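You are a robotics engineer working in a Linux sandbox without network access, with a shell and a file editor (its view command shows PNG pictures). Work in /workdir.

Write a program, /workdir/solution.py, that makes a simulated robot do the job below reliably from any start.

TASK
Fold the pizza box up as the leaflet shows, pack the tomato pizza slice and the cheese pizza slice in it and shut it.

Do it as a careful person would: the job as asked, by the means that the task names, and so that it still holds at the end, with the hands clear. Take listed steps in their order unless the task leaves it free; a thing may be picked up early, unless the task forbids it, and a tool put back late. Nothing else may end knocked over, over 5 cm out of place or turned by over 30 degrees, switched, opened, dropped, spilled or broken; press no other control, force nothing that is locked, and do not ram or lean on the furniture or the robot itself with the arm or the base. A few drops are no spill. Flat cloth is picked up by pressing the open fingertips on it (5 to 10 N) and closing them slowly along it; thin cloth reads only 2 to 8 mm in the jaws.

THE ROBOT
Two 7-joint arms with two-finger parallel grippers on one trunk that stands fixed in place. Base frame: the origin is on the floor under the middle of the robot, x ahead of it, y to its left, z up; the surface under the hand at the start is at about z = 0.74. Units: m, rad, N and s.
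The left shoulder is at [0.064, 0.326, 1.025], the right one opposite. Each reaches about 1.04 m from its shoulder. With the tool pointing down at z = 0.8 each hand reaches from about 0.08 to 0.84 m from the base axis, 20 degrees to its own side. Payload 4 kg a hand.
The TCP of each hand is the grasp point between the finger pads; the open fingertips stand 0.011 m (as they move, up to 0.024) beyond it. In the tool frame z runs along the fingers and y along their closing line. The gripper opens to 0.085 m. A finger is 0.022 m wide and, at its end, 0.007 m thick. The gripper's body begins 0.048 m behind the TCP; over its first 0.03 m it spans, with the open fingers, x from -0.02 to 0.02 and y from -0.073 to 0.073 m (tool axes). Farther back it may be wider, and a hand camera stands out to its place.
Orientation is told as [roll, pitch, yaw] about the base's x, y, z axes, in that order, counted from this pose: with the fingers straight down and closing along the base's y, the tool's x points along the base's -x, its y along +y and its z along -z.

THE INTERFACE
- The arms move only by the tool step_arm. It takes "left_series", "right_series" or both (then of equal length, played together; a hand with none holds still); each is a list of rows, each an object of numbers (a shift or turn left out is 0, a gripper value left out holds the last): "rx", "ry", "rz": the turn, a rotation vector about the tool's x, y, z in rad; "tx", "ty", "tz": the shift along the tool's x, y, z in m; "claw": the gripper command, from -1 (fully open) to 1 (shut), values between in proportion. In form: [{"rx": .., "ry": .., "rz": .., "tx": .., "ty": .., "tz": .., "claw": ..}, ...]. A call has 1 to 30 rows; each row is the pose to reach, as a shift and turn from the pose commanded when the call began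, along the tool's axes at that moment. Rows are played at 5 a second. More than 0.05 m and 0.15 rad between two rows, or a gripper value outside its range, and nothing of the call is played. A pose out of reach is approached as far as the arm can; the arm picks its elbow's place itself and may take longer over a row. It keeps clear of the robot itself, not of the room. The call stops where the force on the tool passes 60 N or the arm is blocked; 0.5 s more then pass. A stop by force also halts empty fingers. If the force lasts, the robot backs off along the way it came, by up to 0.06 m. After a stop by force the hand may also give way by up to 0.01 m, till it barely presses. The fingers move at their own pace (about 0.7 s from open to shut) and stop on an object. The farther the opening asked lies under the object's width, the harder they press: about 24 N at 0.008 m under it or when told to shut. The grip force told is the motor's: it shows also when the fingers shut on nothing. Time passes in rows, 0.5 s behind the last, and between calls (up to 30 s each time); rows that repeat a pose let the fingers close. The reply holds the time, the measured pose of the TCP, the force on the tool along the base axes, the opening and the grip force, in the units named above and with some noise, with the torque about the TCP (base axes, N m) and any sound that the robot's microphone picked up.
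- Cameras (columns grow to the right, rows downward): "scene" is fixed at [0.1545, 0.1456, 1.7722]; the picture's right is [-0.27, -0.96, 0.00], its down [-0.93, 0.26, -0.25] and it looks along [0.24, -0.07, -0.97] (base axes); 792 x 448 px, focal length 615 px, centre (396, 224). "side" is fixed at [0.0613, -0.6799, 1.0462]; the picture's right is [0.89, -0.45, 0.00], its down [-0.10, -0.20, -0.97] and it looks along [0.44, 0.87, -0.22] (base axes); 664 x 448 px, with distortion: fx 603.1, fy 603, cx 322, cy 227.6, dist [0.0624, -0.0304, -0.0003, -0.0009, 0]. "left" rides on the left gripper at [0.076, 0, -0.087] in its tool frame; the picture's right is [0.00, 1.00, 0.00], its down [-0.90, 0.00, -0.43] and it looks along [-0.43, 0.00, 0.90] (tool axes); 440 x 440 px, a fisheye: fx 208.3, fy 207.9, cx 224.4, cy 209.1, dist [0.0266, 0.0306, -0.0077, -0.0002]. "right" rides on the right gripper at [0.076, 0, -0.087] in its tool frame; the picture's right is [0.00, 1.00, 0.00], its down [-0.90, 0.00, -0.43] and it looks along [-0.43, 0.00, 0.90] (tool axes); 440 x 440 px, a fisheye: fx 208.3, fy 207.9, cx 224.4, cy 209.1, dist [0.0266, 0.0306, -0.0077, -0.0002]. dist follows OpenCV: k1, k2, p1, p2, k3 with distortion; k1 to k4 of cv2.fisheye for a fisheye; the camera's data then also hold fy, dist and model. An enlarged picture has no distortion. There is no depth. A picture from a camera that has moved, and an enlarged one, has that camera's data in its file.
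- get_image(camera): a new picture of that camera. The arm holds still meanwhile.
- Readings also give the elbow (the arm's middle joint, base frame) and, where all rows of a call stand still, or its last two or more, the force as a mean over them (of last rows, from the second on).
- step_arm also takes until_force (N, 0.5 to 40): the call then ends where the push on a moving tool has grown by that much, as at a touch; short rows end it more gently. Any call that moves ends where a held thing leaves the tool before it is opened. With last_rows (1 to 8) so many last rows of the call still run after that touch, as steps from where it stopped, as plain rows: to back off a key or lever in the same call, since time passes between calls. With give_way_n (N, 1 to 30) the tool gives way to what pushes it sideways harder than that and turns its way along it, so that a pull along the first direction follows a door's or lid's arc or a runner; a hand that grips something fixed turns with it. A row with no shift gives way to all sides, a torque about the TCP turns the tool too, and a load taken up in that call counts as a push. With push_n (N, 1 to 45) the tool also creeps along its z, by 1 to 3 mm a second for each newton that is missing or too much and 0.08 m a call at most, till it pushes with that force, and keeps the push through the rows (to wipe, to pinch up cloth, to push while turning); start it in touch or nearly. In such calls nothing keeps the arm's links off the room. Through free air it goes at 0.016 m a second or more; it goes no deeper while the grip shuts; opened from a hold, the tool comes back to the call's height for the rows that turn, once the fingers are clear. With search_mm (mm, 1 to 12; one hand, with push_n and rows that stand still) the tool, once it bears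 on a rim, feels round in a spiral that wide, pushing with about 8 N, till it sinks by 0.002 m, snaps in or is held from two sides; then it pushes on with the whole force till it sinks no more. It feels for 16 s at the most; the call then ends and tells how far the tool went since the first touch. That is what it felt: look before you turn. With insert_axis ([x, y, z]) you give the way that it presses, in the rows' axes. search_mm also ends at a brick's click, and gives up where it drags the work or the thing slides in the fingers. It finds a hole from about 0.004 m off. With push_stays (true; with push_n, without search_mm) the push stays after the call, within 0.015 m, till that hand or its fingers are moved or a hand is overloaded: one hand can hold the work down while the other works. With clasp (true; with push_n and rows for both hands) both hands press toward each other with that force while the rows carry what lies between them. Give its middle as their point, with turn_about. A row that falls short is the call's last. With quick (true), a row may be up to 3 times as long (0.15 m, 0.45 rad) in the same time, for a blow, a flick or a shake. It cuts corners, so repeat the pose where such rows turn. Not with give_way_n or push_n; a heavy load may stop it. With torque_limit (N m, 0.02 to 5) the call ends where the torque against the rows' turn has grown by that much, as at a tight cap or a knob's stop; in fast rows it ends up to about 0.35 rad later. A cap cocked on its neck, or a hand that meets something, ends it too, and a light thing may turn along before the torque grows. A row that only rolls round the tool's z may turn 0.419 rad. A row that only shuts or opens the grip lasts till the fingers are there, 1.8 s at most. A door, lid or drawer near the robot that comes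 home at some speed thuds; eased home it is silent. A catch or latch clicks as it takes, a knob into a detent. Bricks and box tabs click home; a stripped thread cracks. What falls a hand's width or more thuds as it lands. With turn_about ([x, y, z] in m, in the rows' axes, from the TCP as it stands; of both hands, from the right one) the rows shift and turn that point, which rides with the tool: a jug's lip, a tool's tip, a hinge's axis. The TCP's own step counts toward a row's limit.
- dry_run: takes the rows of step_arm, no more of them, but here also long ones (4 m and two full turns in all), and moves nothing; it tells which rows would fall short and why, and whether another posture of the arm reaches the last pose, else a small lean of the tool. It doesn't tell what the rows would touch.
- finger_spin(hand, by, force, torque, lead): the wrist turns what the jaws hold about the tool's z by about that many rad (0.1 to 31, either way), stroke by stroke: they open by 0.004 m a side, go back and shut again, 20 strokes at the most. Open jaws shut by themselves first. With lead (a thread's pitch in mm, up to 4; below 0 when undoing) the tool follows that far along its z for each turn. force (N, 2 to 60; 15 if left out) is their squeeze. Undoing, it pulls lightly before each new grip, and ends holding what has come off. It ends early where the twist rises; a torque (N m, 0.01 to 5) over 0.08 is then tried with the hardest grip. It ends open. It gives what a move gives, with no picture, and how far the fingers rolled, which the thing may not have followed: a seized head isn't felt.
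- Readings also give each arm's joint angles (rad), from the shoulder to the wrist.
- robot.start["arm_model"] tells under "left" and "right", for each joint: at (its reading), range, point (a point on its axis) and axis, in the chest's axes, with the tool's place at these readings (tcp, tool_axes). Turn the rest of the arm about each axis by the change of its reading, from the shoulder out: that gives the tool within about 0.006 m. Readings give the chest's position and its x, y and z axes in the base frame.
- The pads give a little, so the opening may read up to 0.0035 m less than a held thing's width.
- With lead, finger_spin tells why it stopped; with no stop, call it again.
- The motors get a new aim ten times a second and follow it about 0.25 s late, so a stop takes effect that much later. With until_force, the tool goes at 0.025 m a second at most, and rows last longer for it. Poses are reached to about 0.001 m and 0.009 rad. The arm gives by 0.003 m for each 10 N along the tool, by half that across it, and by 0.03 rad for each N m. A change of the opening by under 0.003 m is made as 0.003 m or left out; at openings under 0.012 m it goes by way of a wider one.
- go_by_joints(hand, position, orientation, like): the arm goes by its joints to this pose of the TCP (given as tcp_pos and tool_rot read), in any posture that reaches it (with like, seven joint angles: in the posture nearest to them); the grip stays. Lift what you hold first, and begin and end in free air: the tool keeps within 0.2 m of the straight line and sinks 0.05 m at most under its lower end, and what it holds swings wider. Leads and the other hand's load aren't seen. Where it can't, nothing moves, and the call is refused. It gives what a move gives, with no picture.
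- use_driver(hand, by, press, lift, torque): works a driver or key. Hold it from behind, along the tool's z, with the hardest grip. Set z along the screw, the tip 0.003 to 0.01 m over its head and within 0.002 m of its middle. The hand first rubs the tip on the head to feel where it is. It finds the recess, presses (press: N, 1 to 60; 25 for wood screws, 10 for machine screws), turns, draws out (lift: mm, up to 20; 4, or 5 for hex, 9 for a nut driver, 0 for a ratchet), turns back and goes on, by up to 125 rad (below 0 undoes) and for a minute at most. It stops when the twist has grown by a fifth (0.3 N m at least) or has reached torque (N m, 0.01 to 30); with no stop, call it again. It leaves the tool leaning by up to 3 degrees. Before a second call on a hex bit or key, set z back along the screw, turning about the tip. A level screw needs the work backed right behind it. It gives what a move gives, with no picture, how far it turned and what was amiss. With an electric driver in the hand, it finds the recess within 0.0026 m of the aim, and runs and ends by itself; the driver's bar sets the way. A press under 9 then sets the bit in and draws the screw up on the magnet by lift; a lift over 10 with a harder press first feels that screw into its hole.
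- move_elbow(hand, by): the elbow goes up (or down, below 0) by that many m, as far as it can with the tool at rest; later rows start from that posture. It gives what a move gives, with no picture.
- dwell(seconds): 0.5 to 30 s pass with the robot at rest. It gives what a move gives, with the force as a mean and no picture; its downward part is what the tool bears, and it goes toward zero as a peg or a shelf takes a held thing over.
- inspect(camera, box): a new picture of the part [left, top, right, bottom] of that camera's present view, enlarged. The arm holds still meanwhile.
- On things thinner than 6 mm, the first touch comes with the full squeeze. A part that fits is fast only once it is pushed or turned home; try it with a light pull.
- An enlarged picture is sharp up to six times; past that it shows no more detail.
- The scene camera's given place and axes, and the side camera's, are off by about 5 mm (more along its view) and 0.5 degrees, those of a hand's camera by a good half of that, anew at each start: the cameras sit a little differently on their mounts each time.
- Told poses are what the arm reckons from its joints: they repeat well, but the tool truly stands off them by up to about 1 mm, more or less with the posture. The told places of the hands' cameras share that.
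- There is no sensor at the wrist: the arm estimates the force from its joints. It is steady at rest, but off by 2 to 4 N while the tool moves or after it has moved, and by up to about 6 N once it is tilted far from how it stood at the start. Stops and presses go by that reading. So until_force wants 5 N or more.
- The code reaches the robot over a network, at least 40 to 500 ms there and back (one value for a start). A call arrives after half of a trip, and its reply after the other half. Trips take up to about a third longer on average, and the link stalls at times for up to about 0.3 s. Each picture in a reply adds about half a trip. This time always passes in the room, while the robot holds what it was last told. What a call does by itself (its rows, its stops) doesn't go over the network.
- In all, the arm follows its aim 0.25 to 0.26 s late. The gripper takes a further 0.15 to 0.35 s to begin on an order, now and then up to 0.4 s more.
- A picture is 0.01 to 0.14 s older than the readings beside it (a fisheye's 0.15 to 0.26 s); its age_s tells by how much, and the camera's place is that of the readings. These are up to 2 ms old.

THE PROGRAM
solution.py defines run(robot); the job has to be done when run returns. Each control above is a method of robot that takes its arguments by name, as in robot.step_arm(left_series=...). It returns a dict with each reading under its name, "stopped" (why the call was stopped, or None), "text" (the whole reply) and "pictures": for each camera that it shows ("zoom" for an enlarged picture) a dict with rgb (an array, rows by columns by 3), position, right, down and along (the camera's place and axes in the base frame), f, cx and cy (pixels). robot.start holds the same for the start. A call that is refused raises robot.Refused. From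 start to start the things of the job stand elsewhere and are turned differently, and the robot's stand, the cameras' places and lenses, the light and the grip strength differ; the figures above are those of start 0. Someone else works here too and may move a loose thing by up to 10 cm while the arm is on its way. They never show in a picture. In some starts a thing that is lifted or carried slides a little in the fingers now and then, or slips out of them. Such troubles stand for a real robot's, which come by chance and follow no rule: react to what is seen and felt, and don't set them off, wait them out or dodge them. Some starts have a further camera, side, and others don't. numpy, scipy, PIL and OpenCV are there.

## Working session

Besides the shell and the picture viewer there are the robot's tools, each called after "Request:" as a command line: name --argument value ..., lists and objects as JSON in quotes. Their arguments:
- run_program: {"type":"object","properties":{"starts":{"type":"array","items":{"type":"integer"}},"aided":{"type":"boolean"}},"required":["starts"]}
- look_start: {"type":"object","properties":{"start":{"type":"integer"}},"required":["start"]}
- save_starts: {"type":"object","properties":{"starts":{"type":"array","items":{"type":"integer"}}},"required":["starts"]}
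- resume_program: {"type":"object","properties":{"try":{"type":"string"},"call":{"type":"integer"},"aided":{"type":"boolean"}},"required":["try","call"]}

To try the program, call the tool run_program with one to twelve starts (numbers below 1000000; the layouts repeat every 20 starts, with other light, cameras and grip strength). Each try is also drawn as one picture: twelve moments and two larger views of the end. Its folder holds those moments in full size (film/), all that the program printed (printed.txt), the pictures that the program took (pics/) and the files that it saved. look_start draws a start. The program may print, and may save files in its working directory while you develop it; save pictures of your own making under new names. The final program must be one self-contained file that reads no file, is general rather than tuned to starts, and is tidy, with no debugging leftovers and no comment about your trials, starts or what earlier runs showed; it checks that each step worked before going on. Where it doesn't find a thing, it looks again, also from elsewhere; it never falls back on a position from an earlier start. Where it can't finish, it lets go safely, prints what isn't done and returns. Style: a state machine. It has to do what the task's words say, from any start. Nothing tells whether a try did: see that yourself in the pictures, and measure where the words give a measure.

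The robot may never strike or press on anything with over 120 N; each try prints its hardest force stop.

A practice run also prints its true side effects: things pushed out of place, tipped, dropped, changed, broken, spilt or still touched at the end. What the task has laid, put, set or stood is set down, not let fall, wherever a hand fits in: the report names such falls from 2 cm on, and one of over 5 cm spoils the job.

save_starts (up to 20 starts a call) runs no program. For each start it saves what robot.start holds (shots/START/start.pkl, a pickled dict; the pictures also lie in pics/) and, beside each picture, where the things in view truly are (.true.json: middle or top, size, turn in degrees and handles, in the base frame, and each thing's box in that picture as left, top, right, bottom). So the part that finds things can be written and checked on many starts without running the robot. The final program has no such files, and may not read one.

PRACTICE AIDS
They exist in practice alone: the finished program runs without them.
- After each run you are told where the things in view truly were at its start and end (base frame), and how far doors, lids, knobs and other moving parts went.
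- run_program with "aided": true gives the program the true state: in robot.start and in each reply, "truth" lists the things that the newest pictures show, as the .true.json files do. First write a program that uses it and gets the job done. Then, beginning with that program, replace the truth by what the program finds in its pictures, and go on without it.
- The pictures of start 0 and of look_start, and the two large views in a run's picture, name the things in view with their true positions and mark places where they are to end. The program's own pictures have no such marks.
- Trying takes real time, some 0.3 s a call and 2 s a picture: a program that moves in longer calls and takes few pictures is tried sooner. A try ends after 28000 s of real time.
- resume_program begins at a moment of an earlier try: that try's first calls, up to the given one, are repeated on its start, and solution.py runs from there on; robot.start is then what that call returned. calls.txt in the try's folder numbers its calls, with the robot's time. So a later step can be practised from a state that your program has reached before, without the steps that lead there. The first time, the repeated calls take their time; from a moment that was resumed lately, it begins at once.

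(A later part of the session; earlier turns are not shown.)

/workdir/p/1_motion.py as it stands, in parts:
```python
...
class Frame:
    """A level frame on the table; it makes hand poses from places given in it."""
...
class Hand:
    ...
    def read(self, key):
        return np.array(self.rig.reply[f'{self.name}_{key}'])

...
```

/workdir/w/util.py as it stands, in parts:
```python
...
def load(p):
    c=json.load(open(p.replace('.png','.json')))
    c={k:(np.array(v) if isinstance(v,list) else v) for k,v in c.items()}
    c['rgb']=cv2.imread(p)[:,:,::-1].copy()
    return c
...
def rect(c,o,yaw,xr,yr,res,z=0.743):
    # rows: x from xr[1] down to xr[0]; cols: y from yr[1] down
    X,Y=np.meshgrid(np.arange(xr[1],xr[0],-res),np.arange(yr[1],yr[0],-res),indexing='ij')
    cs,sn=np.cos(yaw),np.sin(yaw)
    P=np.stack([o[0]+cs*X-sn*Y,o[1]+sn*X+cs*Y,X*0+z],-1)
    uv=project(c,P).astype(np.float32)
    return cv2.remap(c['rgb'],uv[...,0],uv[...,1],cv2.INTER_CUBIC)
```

```bash
cd /workdir; cat w/lib.py; for f in e6 e12 e13 e17 e18 e19; do echo "=== $f"; cat w/$f.py; done; cat p/t_survey.py
```

```text
import numpy as np
import cv2, re
from scipy.spatial.transform import Rotation as Rot
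np.set_printoptions(precision=4, suppress=True, linewidth=200)
DOWN = np.diag([-1.0, 1.0, -1.0])
D = np.radians

def rx(a): return Rot.from_euler('x', a, degrees=True).as_matrix()
def ry(a): return Rot.from_euler('y', a, degrees=True).as_matrix()
def rz(a): return Rot.from_euler('z', a, degrees=True).as_matrix()
def rv(R): return Rot.from_matrix(R).as_rotvec()
def rm(v): return Rot.from_rotvec(v).as_matrix()

class Kin:
    def __init__(s, model, chest, axes):
        A = np.array(axes).T
        s.at = np.array(model['at']); s.lim = np.array(model['range'])
        s.pt = np.array(model['point']) @ A.T + chest
        s.ax = np.array(model['axis']) @ A.T
        s.ax /= np.linalg.norm(s.ax, axis=1)[:, None]
        s.p0 = A @ model['tcp'] + chest
        s.R0 = Rot.from_matrix(A @ np.array(model['tool_axes']).T).as_matrix()
    def fk(s, q):
        R = np.eye(3); t = np.zeros(3); pts = []; axs = []
        for i in range(7):
            pts.append(R @ s.pt[i] + t); axs.append(R @ s.ax[i])
            r = cv2.Rodrigues(s.ax[i] * (q[i] - s.at[i]))[0]
            t = R @ (s.pt[i] - r @ s.pt[i]) + t; R = R @ r
        return R @ s.p0 + t, R @ s.R0, np.array(pts), np.array(axs)
    def ik(s, p, R, q, n=60, margin=0.05):
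        q = np.array(q, float)
        for _ in range(n):
            pp, RR, pts, axs = s.fk(q)
            e = np.r_[p - pp, 0.3 * cv2.Rodrigues(R @ RR.T)[0].ravel()]
            if np.linalg.norm(e) < 1e-4: break
            J = np.vstack([np.cross(axs, pp - pts).T, 0.3 * axs.T])
            dq = J.T @ np.linalg.solve(J @ J.T + 1e-4 * np.eye(6), e)
            q = np.clip(q + dq * min(1, 0.4 / np.abs(dq).max()), s.lim[:, 0] + margin, s.lim[:, 1] - margin)
        return q, np.linalg.norm(e)

class Hand:
    def __init__(s, bot, name):
        s.bot, s.name = bot, name
        s.claw = 1 - 2 * min(1, bot.r[name + '_opening'] / 0.085)
        s.sync()
    def sync(s): s.p, s.R = s.pos, s.rot
    @property
    def pos(s): return np.array(s.bot.r[s.name + '_tcp_pos'])
    @property
    def rot(s): return Rot.from_euler('xyz', s.bot.r[s.name + '_tool_rot']).as_matrix() @ DOWN
    @property
    def force(s): return np.array(s.bot.r[s.name + '_wrist_force'])
    @property
    def q(s): return np.array(s.bot.r[s.name + '_joint angles'])
    @property
    def opening(s): return s.bot.r[s.name + '_opening']

def densify(p, R, claw, way, v, w):
    out = []
    for item in way:
        p1, R1 = np.array(item[0], float), item[1]
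        c1 = item[2] if len(item) > 2 else claw
        r = rv(R.T @ R1)
        n = max(1, int(np.ceil(max(np.linalg.norm(p1 - p) / v, np.linalg.norm(r) / w) - 1e-9)))
        out += [(p + (p1 - p) * k / n, R @ rm(r * k / n), c1) for k in range(1, n + 1)]
        p, R, claw = p1, R1, c1
    return out

class Bot:
    def __init__(s, robot):
        s.robot = robot; s.r = robot.start; s.cams = dict(robot.start.get('pictures', {}))
        s.L, s.Rr = Hand(s, 'left'), Hand(s, 'right')
    def take(s, r):
        if 'left_tcp_pos' in r: s.r = r
        extra = {k: v for k, v in r.items() if not k.startswith(('left', 'right', 'chest', 'stopped')) and k not in ('text', 'time', 'stopped', 'pictures', 'truth')}
        if extra: print('   EXTRA', extra)
        return r
    def send(s, rows, **opts):
        args = {}
        for h, x in rows.items():
            ser = []
            for p, R, c in x:
                t = h.R.T @ (p - h.p); r = rv(h.R.T @ R)
                ser.append(dict(zip(('tx', 'ty', 'tz', 'rx', 'ry', 'rz', 'claw'), map(float, (*t, *r, c)))))
            args[h.name + '_series'] = ser
        stopped = s.take(s.robot.step_arm(**args, **opts))['stopped']
        if stopped:
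            for h in (s.L, s.Rr): h.sync()
        else:
            for h, x in rows.items(): h.p, h.R, h.claw = x[-1]
            for h in rows:
                if np.linalg.norm(rv(h.R.T @ h.rot)) > 0.12 or np.linalg.norm(h.p - h.pos) > 0.035: raise RuntimeError('short: ' + s.r['text'])
        return stopped
    def play(s, ways, v=0.04, w=0.13, hold=0, **opts):
        rows = {h: densify(h.p, h.R, h.claw, way, v, w) for h, way in ways.items()}
        idle = {h: (h.p, h.R, h.claw) for h in (s.L, s.Rr) if h not in ways}
        n = max(len(x) for x in rows.values()) + hold
        for h in rows: rows[h] += [rows[h][-1]] * (n - len(rows[h]))
        i = 0
        while i < n:
            stopped = s.send({h: x[i:i + 30] for h, x in rows.items()}, **opts)
            if not stopped:
                i += 30; continue
            print('   STOP', stopped)
            for h, aim in idle.items():
                if np.linalg.norm(aim[0] - h.p) > 0.002: s.send({h: densify(h.p, h.R, h.claw, [aim], 0.006, w)})
            if 'left the tool' not in stopped: return stopped
            i = min(n - 1, i + int(re.search(r'row (\d+)', stopped).group(1)) - 1)
            lead = {h: densify(h.p, h.R, h.claw, [x[i]], v, w)[:-1] for h, x in rows.items()}
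            k = max(len(x) for x in lead.values())
            rows = {h: lead[h] + [x[i]] * (k - len(lead[h])) + x[i:] for h, x in rows.items()}
            n, i = n - i + k, 0
        return None
    def go(s, h, *way, **k): return s.play({h: way}, **k)
    def joints(s, h, p, R, like=None):
        a = dict(hand=h.name, position=[float(x) for x in p], orientation=[float(x) for x in Rot.from_matrix(R @ DOWN).as_euler('xyz')])
        if like is not None: a['like'] = [float(x) for x in like]
        r = s.take(s.robot.go_by_joints(**a)); h.p, h.R = np.array(p), R
        return r
    # ---- dev only
    def dry(s, h, *way):
        ser = []
        for x in way:
            t = h.R.T @ (x[0] - h.p); r = rv(h.R.T @ x[1])
            ser.append(dict(zip(('tx', 'ty', 'tz', 'rx', 'ry', 'rz'), map(float, (*t, *r)))))
        r = s.robot.dry_run(**{h.name + '_series': ser}); print('   DRY', r['text'][:300])
    def log(s, tag, *hs):
        print(f'[{s.r["time"]:.0f}s] {tag}', s.r.get('stopped') or '')
        for h in hs:
            print(f'   {h.name[0]} tip', np.round(s.F.tip(h), 1), 'err', np.round((h.pos - h.p) @ s.F.R * 1000, 1), f'{np.linalg.norm(rv(h.R.T@h.rot)):.3f}', 'F', np.round(h.force @ s.F.R, 1), f'op {h.opening*1000:.1f} q', np.round(h.q, 1))
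    def truth(s, cams=('scene',), show=True):
        T = {}
        for c in cams:
            r = s.robot.get_image(camera=c); s.cams.update(r['pictures'])
            for e in r.get('truth', []): T[e['name']] = e
        if show:
            b = T.get('pizza box')
            print('   TRUTH', (b['centre'], b['yaw'], b['tilt']) if b else None, ' '.join(f"{''.join(x[0] for x in n[10:].split())}={e['now']:.0f}" for n, e in sorted(T.items()) if 'now' in e and n.startswith('pizza box') and abs(e['now']) > 0.5))
        return T
    def zoom(s, cam, P, size):
        c = s.cams[cam]
        d = s.F.w(P) - c['position']; z = d @ c['along']
        u, v = c['f'] * (d @ c['right']) / z + c['cx'], c['f'] * (d @ c['down']) / z + c['cy']
        a = c['f'] * size / 1000 / z / 2; H, W = c['rgb'].shape[:2]
        return s.robot.inspect(camera=cam, box=[int(max(0, u - a)), int(max(0, v - a * H / W)), int(min(W, u + a)), int(min(H, v + a * H / W))])

TIP = 24.0
class Frame:
    """box frame in mm, z = 0 on the table"""
    def __init__(s, x, y, yaw, z=0.74):
        s.o = np.array([x, y, z]); s.R = rz(yaw); s.yaw = yaw
    def w(s, P): return s.o + s.R @ np.array(P, float) / 1000
    def b(s, p): return (np.array(p) - s.o) @ s.R * 1000
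    def tip(s, h): return s.b(h.pos + h.rot[:, 2] * TIP / 1000)
    def pose(s, P, R, *claw):
        Rw = s.R @ R
        return (s.w(P) - Rw[:, 2] * TIP / 1000, Rw, *claw)

def tool(yaw=0, lx=0, ly=0):
    """fingers down; the wrist leans toward +X by lx and toward +Y by ly degrees"""
    n = np.array([np.tan(D(lx)), np.tan(D(ly)), 1]); n /= np.linalg.norm(n)
    a = np.cross([0, 0, 1], n); k = np.linalg.norm(a)
    return (rm(a / k * np.arcsin(k)) if k > 1e-9 else np.eye(3)) @ rz(yaw) @ DOWN

def claw(w): return float(np.clip(1 - 2 * w / 85.0, -1, 1))
def reach(w):
    """how far the fingertips stand beyond the TCP at this opening (mm)"""
    return float(np.interp(w, [0, 10, 20, 30, 40, 50, 60, 70, 85], [23.8, 24.3, 24.3, 23.7, 22.5, 20.9, 18.7, 16.0, 10.9]))

Z = np.array([0, 0, 1.0]); X = np.array([1.0, 0, 0]); Y = np.array([0, 1.0, 0])
def cs(a): return np.cos(D(a))
def sn(a): return np.sin(D(a))
def ori(cam, lx=0, ly=0): return tool(cam - 180, lx, ly)
def edge_pose(F, P, R, w, u):
    """inner tip edge of the finger on side u at P"""
    y = R[:, 1] * np.sign(R[:, 1] @ u)
    return F.pose(np.array(P, float) - y * w / 2 + R[:, 2] * (24 - reach(w)), R, claw(w))
def start_frame(robot):
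    T = {e['name']: e for e in robot.start['truth']}
    c = np.array(T['pizza box']['centre']); yaw = T['pizza box']['yaw']
    return Frame(c[0], c[1], yaw)
def flip(b):
    L, R = b.L, b.Rr
    b.play({L: [(L.p + Z * (1.1 - L.p[2]), L.R, 1)], R: [(R.p + Z * (1.1 - R.p[2]), R.R, 1)]})
    b.joints(L, [0.42, 0.36, 1.08], ori(90), [-0.7, 0.6, -1.3, 1.6, -2.5, -1.4, 1.0])
    b.joints(R, [0.42, -0.2, 1.08], ori(-90), [-0.3, 0.6, -1.2, 1.5, -2.5, -1.4, 0.6])
def tip_pose(F, P, R, w):
    """the middle between the two fingertips at P"""
    return F.pose(np.array(P, float) + R[:, 2] * (24 - reach(w)), R, claw(w))
def reframe(b, cams=('side',)):
    T = b.truth(cams)
    if 'pizza box' not in T: T = b.truth(('scene', 'left', 'right'))
    c = np.array(T['pizza box']['centre']); b.F = Frame(c[0], c[1], T['pizza box']['yaw'])
    return b.F
=== e6
def run(robot):
    b = Bot(robot); L, R = b.L, b.Rr
    F = b.F = start_frame(robot)
    flip(b)
    b.play({R: [F.pose([-40, -50, 120], ori(-90), 1)], L: [F.pose([130, -20, 120], ori(90), claw(50))]})
    hold(b, R, [-40, -50], ori(-90), 18)
    fold_side(b, L, 90, 1, -50, 60, 165, 12)
    b.go(R, F.pose([-40, -50, 70], ori(-90), 1))
    b.play({R: [F.pose([-120, 0, 80], ori(-90), claw(50))], L: [F.pose([40, 50, 70], ori(90), 1)]})
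    F = reframe(b)
    hold(b, L, [40, 50], ori(90), 16)
    fold_side(b, R, -90, -1, 50, -60, 165, 12)
    unhold(b, L); F = reframe(b)
    b.play({R: [F.pose([-100, -110, 80], ori(-90), claw(57))], L: [F.pose([0, 60, 80], ori(90), claw(60))]})
    hold(b, L, [0, 60], ori(90), 10, 60)
    fold_ear(b, R, -90, -1, -1)
    fold_ear(b, R, -90, 1, -1)
    unhold(b, L); F = reframe(b)
    b.play({L: [F.pose([100, 110, 80], ori(90), claw(57))], R: [F.pose([0, -58, 80], ori(-90), claw(60))]})
    hold(b, R, [0, -58], ori(-90), 10, 60)
    fold_ear(b, L, 90, 1, 1)
    fold_ear(b, L, 90, -1, 1)
    unhold(b, R); F = reframe(b)
    b.play({R: [F.pose([0, -150, 100], ori(180), claw(50))], L: [F.pose([0, 68, 80], ori(0, 0, 12), 1)]})
    hold(b, L, [0, 68], ori(0, 0, 12), 17)
    unhold(b, L); F = reframe(b)
=== e12
def run(robot):
    b = Bot(robot); L, R = b.L, b.Rr
    F = b.F = Frame(0.413, 0.18, -1)
    L.p, L.R, L.claw = tip_pose(F, [0, 68, 3 - 17], ori(0, 0, 12), 0)
    h = R; Rr = ori(180, -8)
    B = lambda y, z, w=50: edge_pose(F, [-30, y, z], Rr, w, Y)
    T = lambda tag, h=R: (b.log(tag, h), b.truth(('side',)))
    b.go(h, B(-130, 115), B(-180, 115), B(-180, 72), v=.02)
    b.go(h, *[B(*x) for x in ((-135, 78, 50), (-100, 88, 50), (-72, 88, 50), (-57, 76, 50), (-51, 62, 50), (-50, 48, 50), (-52, 36, 42))], v=.006); T('rolled')
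    for y, z, w in ((-56, 24, 33), (-62, 15, 26), (-70, 13, 18)):
        b.go(h, B(y, z, w), v=.004, hold=1); T(f'roll {y} {z}')
    b.go(h, tip_pose(F, [-30, -83.2, 13], Rr, 0), hold=4); T('shut')
    b.zoom('side', [0, -86, 40], 200)
    b.go(h, tip_pose(F, [-30, -81.7, 13], Rr, 12.5), hold=4); T('loose')
    unhold(b, L, 100)
    Rl = ori(0, 15)
    b.go(L, F.pose([55, -40, 100], Rl), F.pose([55, -81, 80], Rl)); b.go(L, F.pose([55, -81, 56], Rl), v=.01); T('over', L)
    for y, z in ((-79, 48), (-77, 42), (-76, 36)):
        b.go(L, F.pose([55, y, z], Rl), v=.003, hold=1); T(f'press {z}', L)
    b.go(h, tip_pose(F, [-30, -83.2, 13], Rr, 0), hold=4); T('shut'); print(b.r['text'][:100], b.r['text'][-200:])
    b.go(L, F.pose([55, -76, 28], Rl), v=.003, hold=1); T(f'press', L); print(b.r['text'][:100], b.r['text'][-200:])
    b.zoom('side', [0, -86, 40], 200)
    b.go(L, F.pose([55, -80, 100], Rl), v=.01);  T('off')
    b.go(h, tip_pose(F, [-30, -83.2, 14], Rr, 30), hold=4); T('open')
    b.go(h, tip_pose(F, [-30, -83.2, 90], Rr, 30)); T('free')
    b.zoom('side', [0, -86, 40], 200)
=== e13
def run(robot):
    b = Bot(robot); L, R = b.L, b.Rr
    F = reframe(b)
    T = lambda tag, h=R: (b.log(tag, h), b.truth(('side',)))
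    b.go(R, F.pose([-120, -150, 120], ori(180)))
    Rl = ori(0)
    b.go(L, F.pose([0, -82, 80], Rl)); b.go(L, F.pose([0, -82, 56], Rl), v=.01); T('over', L)
    for y, z in ((-81, 48), (-80, 43), (-80, 38), (-80, 33), (-80, 28)):
        b.go(L, F.pose([0, y, z], Rl), v=.003, hold=1); T(f'press {z}', L); print([l for l in b.r['text'].split('\n') if not l.startswith(('left', 'right', 'chest', 'time'))])
    b.go(L, F.pose([0, -82, 100], Rl), v=.01);  T('off')
    b.zoom('side', [0, -86, 40], 200)
=== e17
def run(robot):
    b = Bot(robot); L, R = b.L, b.Rr
    F = reframe(b)
    b.go(R, F.pose([-120, -250, 150], ori(180)))
    h = L; Rr = ori(0); P = np.array([40, -83.2, 18.0])
    b.go(h, tip_pose(F, P + Z * 70, Rr, 35)); b.go(h, tip_pose(F, P, Rr, 35), v=.02); b.go(h, tip_pose(F, P, Rr, 0), hold=3)
    F = b.F = Frame(0.41, 0.115, 0); C = np.array([0, 86.5, 0])
    at = lambda t: tip_pose(F, C + rx(-t) @ (P - C), rx(-t) @ Rr, 0)
    b.go(h, at(0), v=.015, w=.05)
    b.go(h, *[at(t) for t in np.linspace(5, 85, 15)], hold=3); b.take(robot.dwell(seconds=10))
    b.go(h, *[at(t) for t in np.linspace(85, 0, 15)[1:]], hold=1)
    b.go(h, tip_pose(F, P, Rr, 35), hold=3); b.go(h, tip_pose(F, P + Z * 80, Rr, 35))
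    b.go(L, F.pose([100, 0, 200], ori(90)), F.pose([140, 240, 200], ori(90), claw(50))); F = reframe(b)
    b.go(R, F.pose([-50, -50, 150], ori(-90)))
    free = hold_lid(b, R, -50, 205, ori(-90, 0, -15))
    fold_panel(b, L, 90, X, 77.2, 40, (0, 205), (0, 264), 178)
    b.go(L, b.F.pose([120, 290, 200], ori(90))); free()
    b.go(R, F.pose([-130, 100, 150], ori(-90), claw(50))); F = reframe(b)
    free = hold_lid(b, L, 32, 235, ori(90, 0, 18))
    fold_panel(b, R, -90, -X, 77.2, 40, (0, 208), (0, 200), 178, lean=(0, -14))
    b.go(R, b.F.pose([-60, 40, 200], ori(-90))); free()
    b.go(L, F.pose([0, 340, 220], ori(0), claw(50))); F = reframe(b)
    free = hold_lid(b, R, 0, 170, ori(-90, 0, -15))
    fold_panel(b, L, 0, Y, 298, 40, (0, 0), (0, 0), 112)
    b.go(L, b.F.pose([0, 360, 220], ori(0))); free()
    b.go(R, b.F.pose([-60, -140, 200], ori(-90))); F = reframe(b)
    b.zoom('side', [0, 150, 80], 450)
=== e18
def run(robot):
    b = Bot(robot); L, R = b.L, b.Rr
    F = reframe(b)
    b.go(R, F.pose([-200, -150, 200], ori(-90)))
    T = b.truth(('scene', 'right'))
    for name, x in (('cheese pizza slice', 37), ('tomato pizza slice', -37)):
        e = T[name]; G = Frame(e['centre'][0], e['centre'][1], e['yaw'], 0.748); Rr = ori(-90)
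        b.go(R, tip_pose(G, [0, 0, 120], Rr, 70)); b.go(R, tip_pose(G, [0, 0, 2], Rr, 70), v=.02)
        for w in (60, 56, 53, 50, 47):
            b.go(R, tip_pose(G, [0, 0, 2], Rr, w), hold=4); print(w, R.opening, b.r['right_gripper_force'])
            if w < 55 and b.r['right_gripper_force'] > 2: break
        b.go(R, tip_pose(G, [0, 0, 90], Rr, w), v=.015, hold=3); print(w, R.opening, b.r['right_gripper_force'], R.force, b.truth(('right',))[name])
        b.go(R, tip_pose(F, [x, 2, 100], Rr, w), v=.025); print(b.truth(('right',))[name])
        b.go(R, tip_pose(F, [x, 2, 20], Rr, w), v=.02); b.go(R, tip_pose(F, [x, 2, 5], Rr, w), v=.005, hold=2); b.log('down', R); print(b.truth(('right',))[name])
        b.go(R, tip_pose(F, [x, 2, 5], Rr, 58), hold=4); b.log('open', R)
        b.go(R, tip_pose(F, [x, 2, 120], Rr, 58), v=.02); print(b.truth(('right',))[name])
=== e19
def run(robot):
    b = Bot(robot); L, R = b.L, b.Rr
    F = reframe(b)
    close_lid(b)

def run(robot):
    import pickle
    rig = Rig(robot); L, R = rig.hands
    rig.move({h: [Aim(np.r_[h.aim.point[:2], 1090], h.aim.axes, 85)] for h in rig.hands})
    rig.swing(L, ROBOT.tips(np.array([340, 560, 320]), tool(90), 85), [-1.65, 0.65, -1.55, 1.75, -2.5, -1.4, 1.55])
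    rig.swing(R, ROBOT.tips(np.array([380, -400, 320]), tool(-90), 85), [-1.2, 0.55, -1.55, 1.75, -2.6, -1.4, 1.1])
    print(L.read('joint angles'), R.read('joint angles'))
    T = {e['name']: e for e in robot.get_image(camera='scene')['truth']}
    c = np.array(T['pizza box']['centre']) * 1000
    v = np.array(T['pizza box lid flap']['centre']) * 1000 - c
    F = Frame(c[0], c[1], np.degrees(np.arctan2(v[1], v[0])) - 90); print(F.origin, F.yaw)
    G = Frame(max(c[0], 410), c[1], 0)
    P = lambda *a: np.array(a, float)
    rig.move({L: [G.tips(P(0, 100, 190), tool(90), 85)], R: [G.tips(P(0, -100, 190), tool(-90), 85)]}, rest=1)
    robot.get_image(camera='left'); robot.get_image(camera='right')
    rig.move({L: [G.tips(P(60, 130, 190), tool(180), 85)], R: [G.tips(P(-60, -130, 190), tool(0), 85)]}, rest=1)
    robot.get_image(camera='left'); robot.get_image(camera='right')
    rig.move({L: [G.tips(P(0, 130, 190), tool(90), 85), G.tips(P(-30, 130, 190), tool(0), 85)], R: [G.tips(P(0, -130, 190), tool(-90), 85), G.tips(P(60, -130, 190), tool(180), 85)]}, rest=1)
    robot.get_image(camera='left'); robot.get_image(camera='right')
```

```bash
cd /workdir; cat w/util.py w/mont.py w/lay.py; ls runs/040_start0 runs/040_start0/pics; cat runs/040_start0/printed.txt; cat runs/040_start0/pics/*left*.json | head -80
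```

```text
import json,numpy as np,cv2
def load(p):
    c=json.load(open(p.replace('.png','.json')))
    c={k:(np.array(v) if isinstance(v,list) else v) for k,v in c.items()}
    c['rgb']=cv2.imread(p)[:,:,::-1].copy()
    return c
def project(c,P):
    d=np.asarray(P,float)-c['position']
    x,y,z=d@c['right'],d@c['down'],d@c['along']
    z=np.maximum(z,1e-6)
    a,b=x/z,y/z
    m=c.get('model')
    if m=='fisheye':
        r=np.hypot(a,b)+1e-12;t=np.arctan(r);k=c['dist']
        s=t*(1+k[0]*t**2+k[1]*t**4+k[2]*t**6+k[3]*t**8)/r
        a,b=a*s,b*s
    elif m=='radial':
        k=c['dist'];r2=a*a+b*b;s=1+k[0]*r2+k[1]*r2**2+k[4]*r2**3
        a,b=a*s+2*k[2]*a*b+k[3]*(r2+2*a*a),b*s+k[2]*(r2+2*b*b)+2*k[3]*a*b
    return np.stack([c['f']*a+c['cx'],c.get('fy',c['f'])*b+c['cy']],-1)
def rect(c,o,yaw,xr,yr,res,z=0.743):
    # rows: x from xr[1] down to xr[0]; cols: y from yr[1] down
    X,Y=np.meshgrid(np.arange(xr[1],xr[0],-res),np.arange(yr[1],yr[0],-res),indexing='ij')
    cs,sn=np.cos(yaw),np.sin(yaw)
    P=np.stack([o[0]+cs*X-sn*Y,o[1]+sn*X+cs*Y,X*0+z],-1)
    uv=project(c,P).astype(np.float32)
    return cv2.remap(c['rgb'],uv[...,0],uv[...,1],cv2.INTER_CUBIC)
import sys,glob,cv2,numpy as np,os
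# usage: mont.py run pattern cols width [first last]
run=sorted(glob.glob('/workdir/runs/*'))[-1] if sys.argv[1]=='-' else glob.glob(f'/workdir/runs/{sys.argv[1]}*')[0]
f=sorted(x for p in sys.argv[2].split(',') for x in glob.glob(f'{run}/pics/*{p}*.png'))
cols=int(sys.argv[3]);W=int(sys.argv[4])
if len(sys.argv)>5: f=eval('f['+sys.argv[5]+']')
ims=[]
for x in f:
    i=cv2.imread(x); i=cv2.resize(i,(W,int(i.shape[0]*W/i.shape[1])),interpolation=cv2.INTER_AREA)
    cv2.putText(i,os.path.basename(x)[:-4],(3,14),0,.5,(0,255,0),1); ims.append(i)
rows=[]
for k in range(0,len(ims),cols):
    g=ims[k:k+cols];H=max(i.shape[0] for i in g)
    r=np.zeros((H,W*cols,3),np.uint8)
    for j,i in enumerate(g): r[:i.shape[0],j*W:(j+1)*W]=i
    rows.append(r)
cv2.imwrite('/workdir/w/a.png',np.vstack(rows)); print(run,len(f))
import json,numpy as np
def things(s):
    names={}
    for c in ['scene','left','right','side']:
        try: d=json.load(open(f'/workdir/shots/{s}/pics/000_{c}.true.json'))
        except FileNotFoundError: continue
        for e in d['things']: names[e['name']]=e
    return names
def pose(names):
    b=names['pizza box']; c=np.array(b['centre']); a=np.radians(b['yaw'])
    far=[names[n] for n in ('pizza box lid flap','pizza box lid') if n in names]
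    if far:
        v=np.array(far[0]['centre'])-c; a=np.arctan2(v[1],v[0])-np.pi/2
    return c[0],c[1],np.degrees(a)
if __name__=='__main__':
  for s in range(20):
    n=things(s); x,y,yaw=pose(n); a=np.radians(yaw)
    R=np.array([[np.cos(a),-np.sin(a)],[np.sin(a),np.cos(a)]])
    B=lambda p:np.round((np.array(p[:2])-[x,y])@R*1000).astype(int)
    W=lambda P:np.round(R@P/1000+[x,y],2)
    bd=n['pizza board']; ba=np.radians(bd['yaw']-yaw); Rb=np.array([[np.cos(ba),-np.sin(ba)],[np.sin(ba),np.cos(ba)]])
    cor=np.array([[1,1],[1,-1],[-1,1],[-1,-1]])*np.array(bd['size'][:2])*500@Rb.T+B(bd['centre'])
    lf=n.get('leaflet')
    oth={k:B(e['centre']).tolist() for k,e in n.items() if 'pizza' not in k and 'centre' in e and k not in('leaflet','yellow sign','pane holder') and np.linalg.norm(B(e['centre'])-[0,100])<450}
    print(s,f'{x:.3f} {y:.3f} {yaw:5.1f}','nb',W([-128,115]),'nw',W([-130,230]),'board',B(bd['centre']),f"{(bd['yaw']-yaw+90)%180-90:.0f}",'maxY',cor[:,1].max().round(),'leaf',lf and (B(lf['centre']).tolist(),round(lf['yaw']-yaw)),oth)
runs/040_start0:
calls.txt
film
film.png
pics
printed.txt
solution.py

runs/040_start0/pics:
000_left.json
000_left.png
000_right.json
000_right.png
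000_scene.json
000_scene.png
000_side.json
000_side.png
006_scene.json
006_scene.png
008_left.json
008_left.png
009_right.json
009_right.png
012_left.json
012_left.png
013_right.json
013_right.png
016_left.json
016_left.png
017_right.json
017_right.png
[-1.674  0.588 -1.632  1.618 -2.552 -1.562  1.599] [-1.344  0.506 -1.689  1.703 -2.641 -1.513  1.178]
[419. 177. 740.] -13.68554682526188
{"position": [0.391, 0.2769, 1.14], "right": [-0.0003, 1.0, -0.0003], "down": [0.9028, 0.0004, 0.43], "along": [0.43, -0.0002, -0.9028], "f": 208.3, "cx": 224.4, "cy": 209.1, "fy": 207.9, "dist": [0.0266, 0.0306, -0.0077, -0.0002], "model": "fisheye", "age_s": 0.241}{"position": [0.4182, 0.3539, 1.0281], "right": [1.0, -0.0019, 0.0029], "down": [-0.003, -0.904, 0.4276], "along": [0.0018, -0.4276, -0.904], "f": 208.3, "cx": 224.4, "cy": 209.1, "fy": 207.9, "dist": [0.0266, 0.0306, -0.0077, -0.0002], "model": "fisheye", "age_s": 0.241}{"position": [0.4023, 0.3082, 1.0283], "right": [0.0014, 1.0, -0.0001], "down": [0.9043, -0.0013, 0.4271], "along": [0.4271, -0.0007, -0.9043], "f": 208.3, "cx": 224.4, "cy": 209.1, "fy": 207.9, "dist": [0.0266, 0.0306, -0.0077, -0.0002], "model": "fisheye", "age_s": 0.223}{"position": [0.4647, 0.3075, 1.0279], "right": [-0.0032, -1.0, 0.0005], "down": [-0.9034, 0.0031, 0.4289], "along": [-0.4289, 0.0009, -0.9034], "f": 208.3, "cx": 224.4, "cy": 209.1, "fy": 207.9, "dist": [0.0266, 0.0306, -0.0077, -0.0002], "model": "fisheye", "age_s": 0.233}
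```

```bash
cd /workdir; python3 - <<'E'
import cv2,glob,numpy as np
ims=[]
for s in range(12):
    f=sorted(glob.glob(f'runs/040_start{s}/pics/*_scene.png'))[-1]
    i=cv2.resize(cv2.imread(f),(594,336),interpolation=cv2.INTER_AREA); cv2.putText(i,str(s),(3,20),0,.7,(0,255,0),2); ims.append(i)
cv2.imwrite('w/a.png',np.vstack([np.hstack(ims[k:k+3]) for k in range(0,12,3)]))
ims=[]
for s in range(6):
    for c in ('left','right'):
        f=sorted(glob.glob(f'runs/040_start{s}/pics/*_{c}.png'))[1]
        i=cv2.imread(f); cv2.putText(i,f'{s}{c}',(3,20),0,.7,(0,255,0),2); ims.append(i)
cv2.imwrite('w/b.png',np.vstack([np.hstack(ims[k:k+4]) for k in range(0,12,4)]))
E
```

```text
(no output)
```

View /workdir/w/a.png

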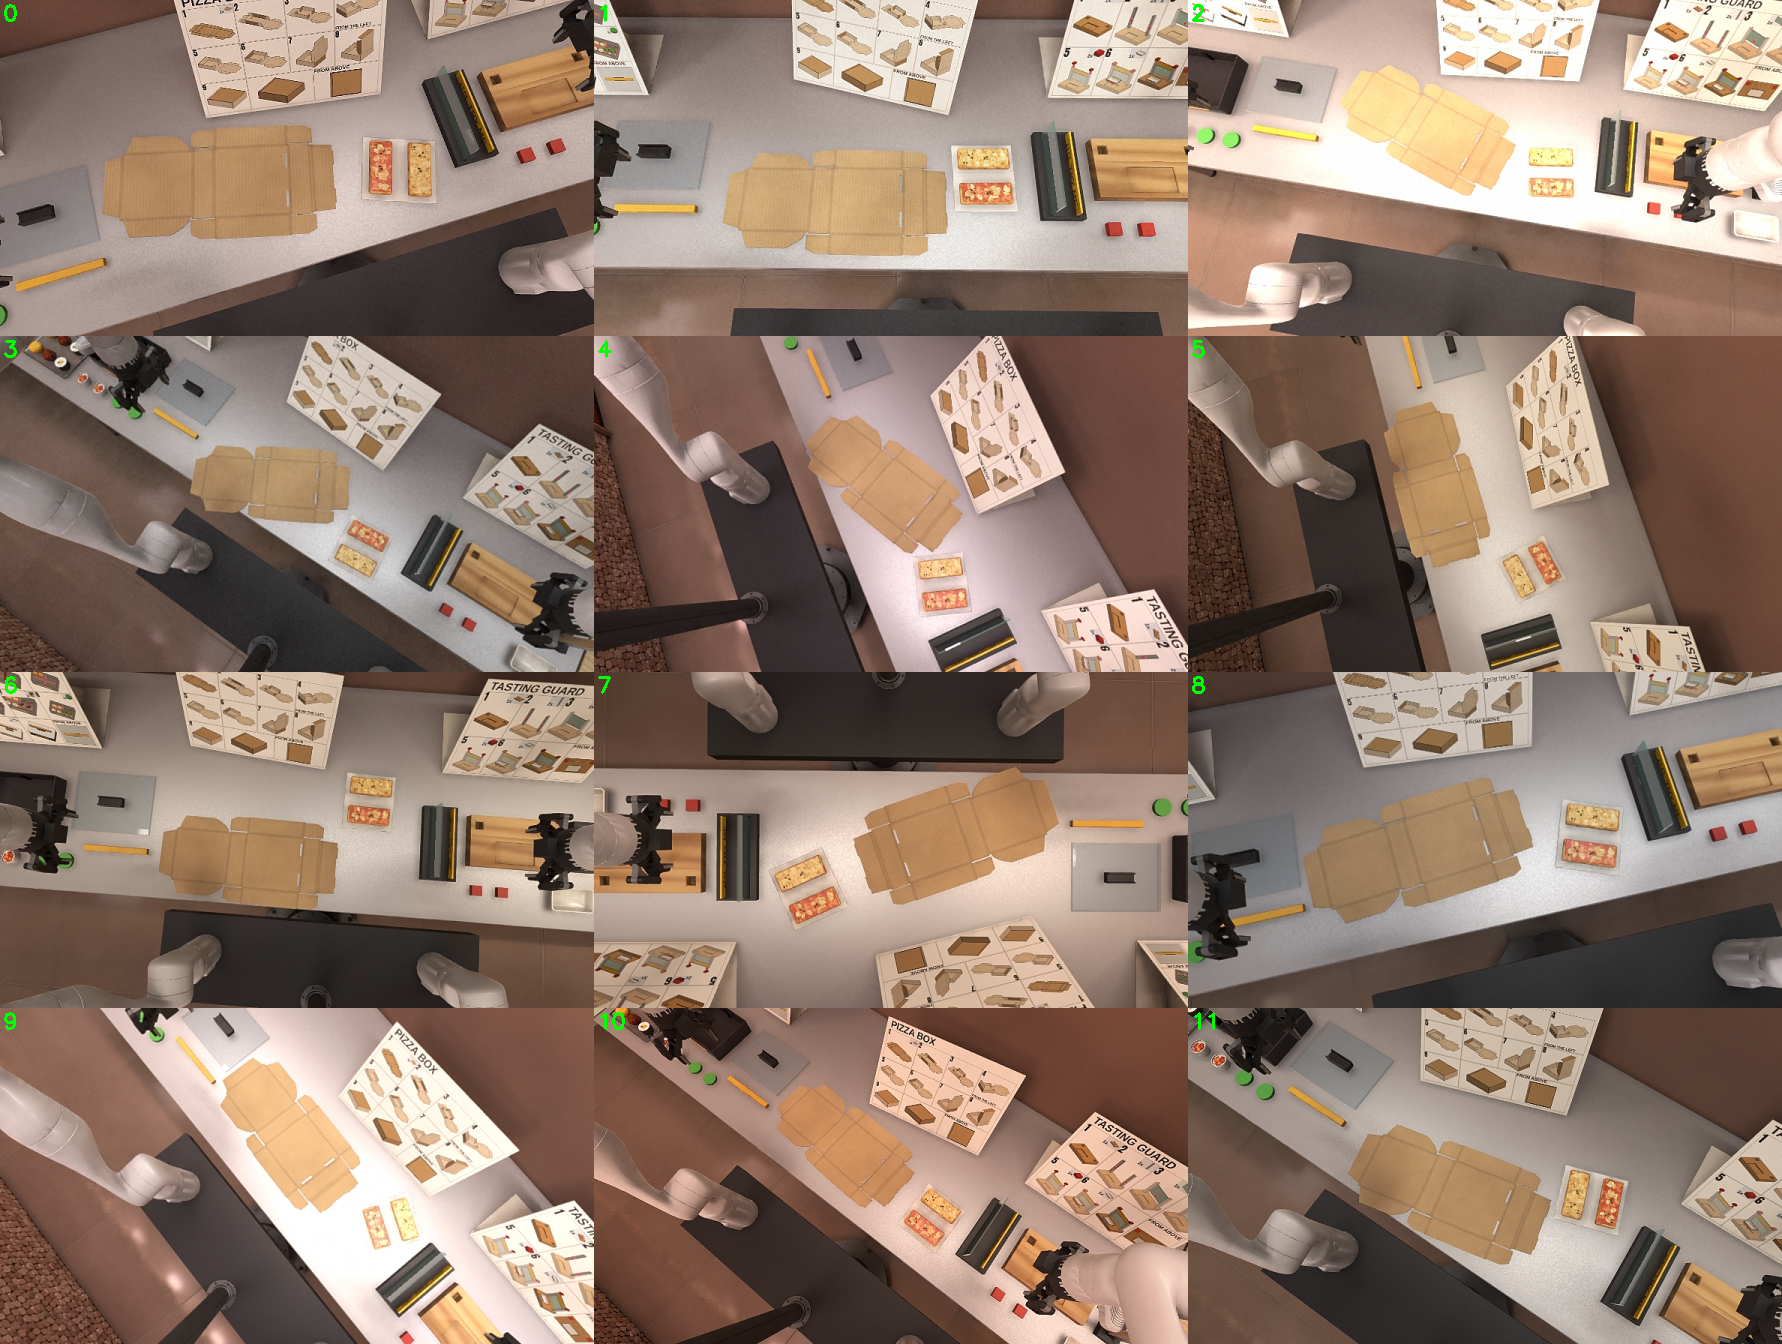

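View /workdir/w/b.png

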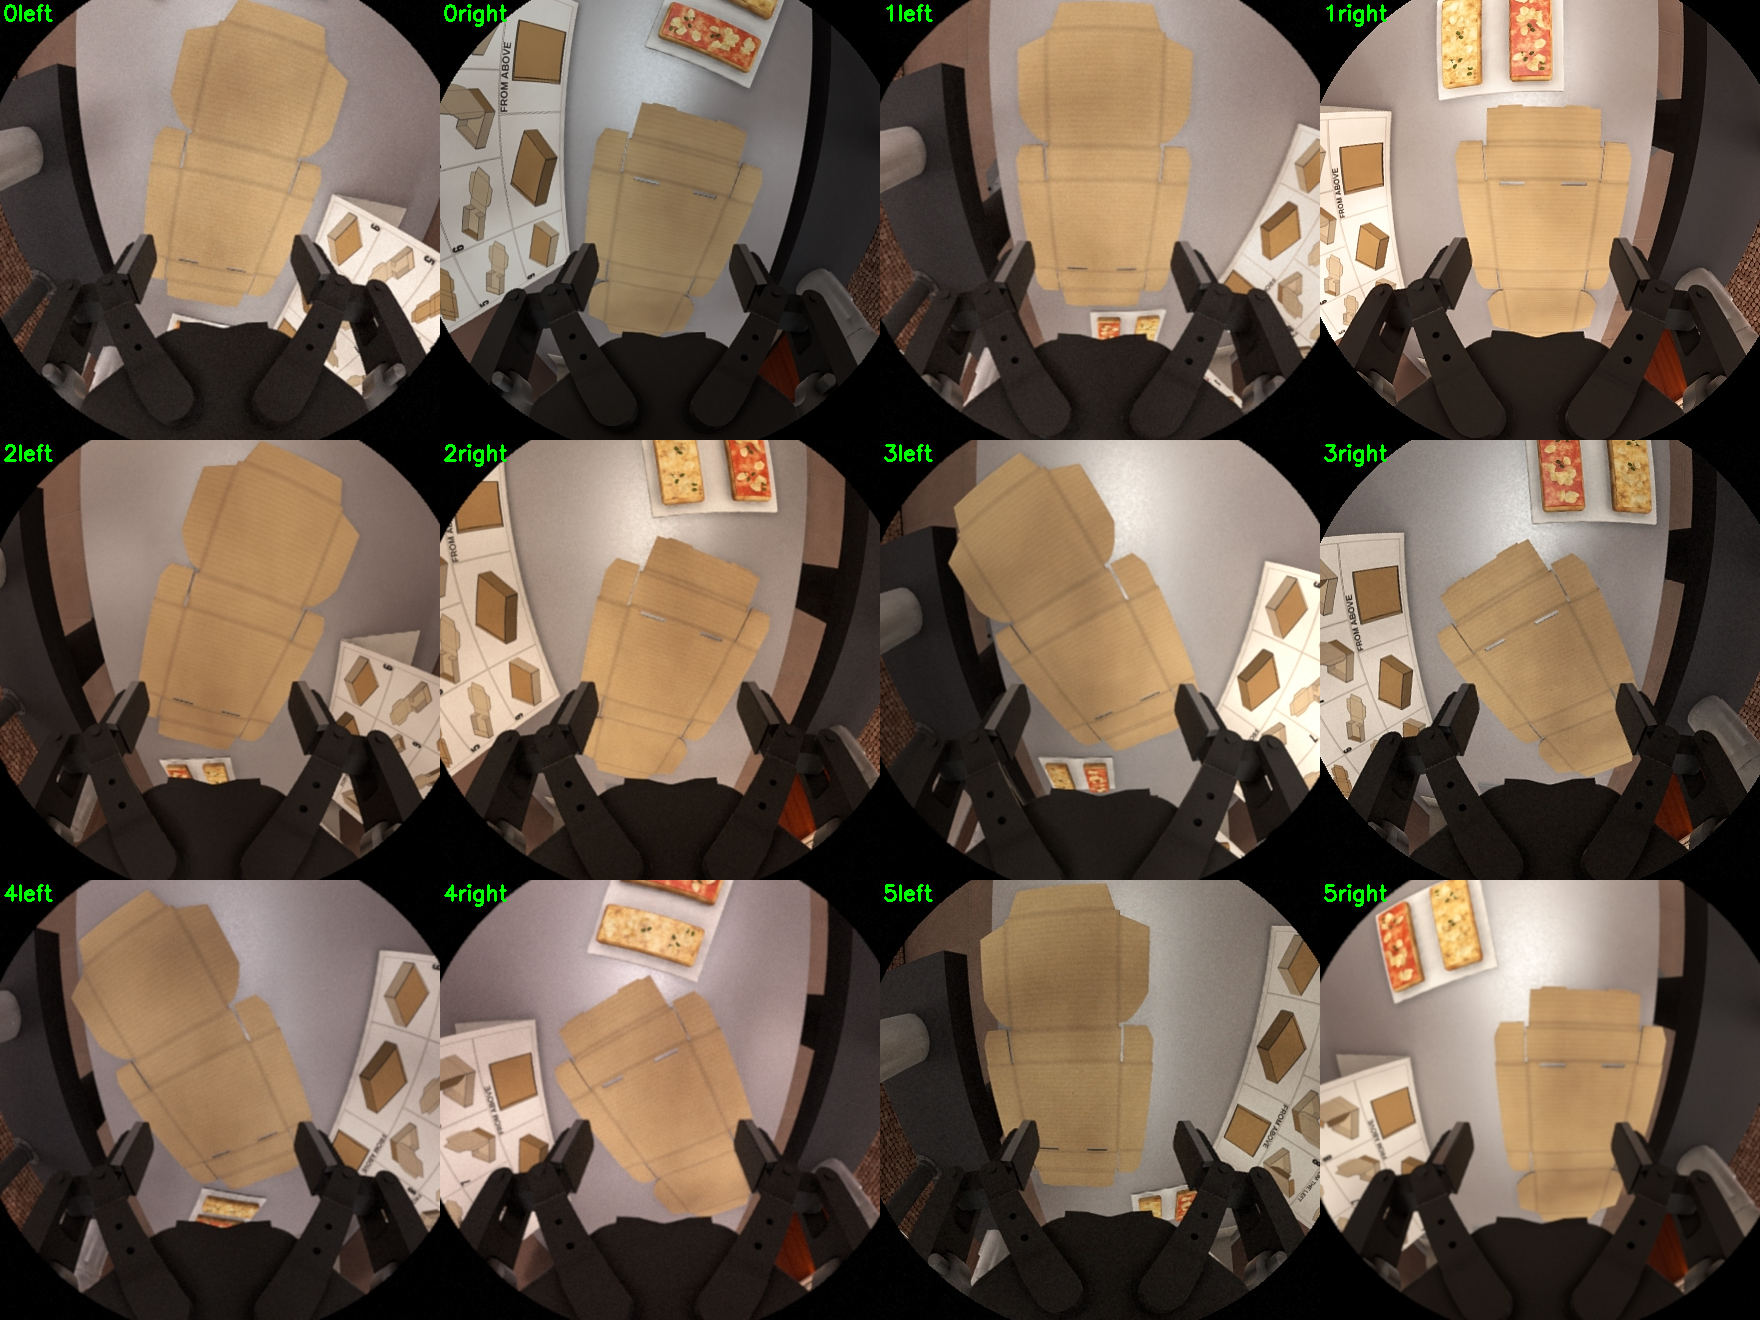

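```bash
cd /workdir; cat > p/2_sight.py <<'E'


# ---------------------------------------------------------------- the box

CARD = 3.0
Panel = namedtuple('Panel', 'parent outward hinge outline')


def across(half):
    """An outline made of a half and its mirror image."""
    return half + [(-x, y) for x, y in reversed(half)]


def blank():
    """The panels of the flat blank, parents first; each folds up about a crease at `hinge` along `outward`."""
    panels = {
        'base': Panel(None, None, 0, across([(81.5, -86.5), (81.5, 86.5)])),
        'front wall': Panel('base', -Y, 86.5, across([(82.7, -86.5), (82.7, -134.6)])),
        'wall top': Panel('front wall', -Y, 134.6, across([(82.7, -134.6), (82.7, -141.2)])),
        'inner wall': Panel('wall top', -Y, 141.2, across([(78.5, -141.2), (75.5, -186), (62, -186), (60, -189),
                                                            (30, -189), (28, -186)])),
        'back wall': Panel('base', Y, 86.5, across([(81.5, 86.5), (81.5, 134.6)])),
        'lid': Panel('back wall', Y, 134.6, across([(77.2, 134.6), (77.2, 298)])),
        'flap': Panel('lid', Y, 298, across([(72, 298), (72, 320), (60, 337.6)])),
    }
    for name, sign in (('far', 1), ('near', -1)):
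        def side(*corners):
            return [(sign * x, y) for x, y in corners]
        panels[f'{name} side'] = Panel('base', sign * X, 81.5, side(
            (81.5, -83.2), (129.5, -83.2), (129.5, 83.2), (81.5, 83.2)))
        panels[f'{name} front ear'] = Panel(f'{name} side', -Y, 83.2, side(
            (84.5, -83.2), (84.5, -142), (118, -142), (128, -122), (128, -83.2)))
        panels[f'{name} back ear'] = Panel(f'{name} side', Y, 83.2, side(
            (84.5, 83.2), (84.5, 137.7), (118, 137.7), (128, 117.7), (128, 83.2)))
        panels[f'{name} wing'] = Panel('lid', sign * X, 77.2, side(
            (77.2, 141), (100, 152), (117, 186), (117, 277), (77.2, 292)))
    return panels


PANELS = blank()
E
cat > w/dev.py <<'E'
import sys,json,glob,re,numpy as np,cv2,os
ns={}
for f in sys.argv[0:0] or ['1_motion','2_sight']: exec(compile(open(f'/workdir/p/{f}.py').read(),f,'exec'),ns)
globals().update(ns)
np.set_printoptions(precision=2,suppress=True,linewidth=200)
def pic(p):
    c=json.load(open(p.replace('.png','.json'))); c['rgb']=cv2.imread(p)[:,:,::-1].copy(); return c
def survey(s):
    d=f'/workdir/runs/040_start{s}'
    if not os.path.exists(d): d=glob.glob(f'/workdir/runs/041_start{s}')[0]
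    m=re.search(r'\[\s*([\d.]+)\s+([\d.]+)\s+740\.\s*\] (\S+)',open(d+'/printed.txt').read())
    F=Frame(*map(float,m.groups()))
    g=lambda c:[pic(p) for p in sorted(glob.glob(f'{d}/pics/*_{c}.png'))[1:]]
    return F,g('scene')[0],g('left'),g('right')
E
cat > w/v1.py <<'E'
from dev import *
import util
ims=[]
for s,h in ((1,0),(1,1)):
    F,sc,Ls,Rs=survey(s)
    c=(Ls,Rs)[h][0]; c={k:(np.array(v) if isinstance(v,list) else v) for k,v in c.items()}
    k=3.0
    im=util.rect(c,F.origin/1000,np.radians(F.yaw),(-.145,.145),(-.21,.36),1/k/1000)[:,:,::-1].copy()
    for p in PANELS.values():
        o=np.array(p.outline); uv=np.c_[(360-o[:,1])*k,(145-o[:,0])*k]
        cv2.polylines(im,[np.round(uv*16).astype(np.int32)],True,(255,0,0),1,cv2.LINE_AA,4)
    ims.append(im)
cv2.imwrite('a.png',np.hstack([ims[0][:,:1000],ims[1][:,1000:]]))
E
cd w; python3 v1.py
```

```text
(no output)
```

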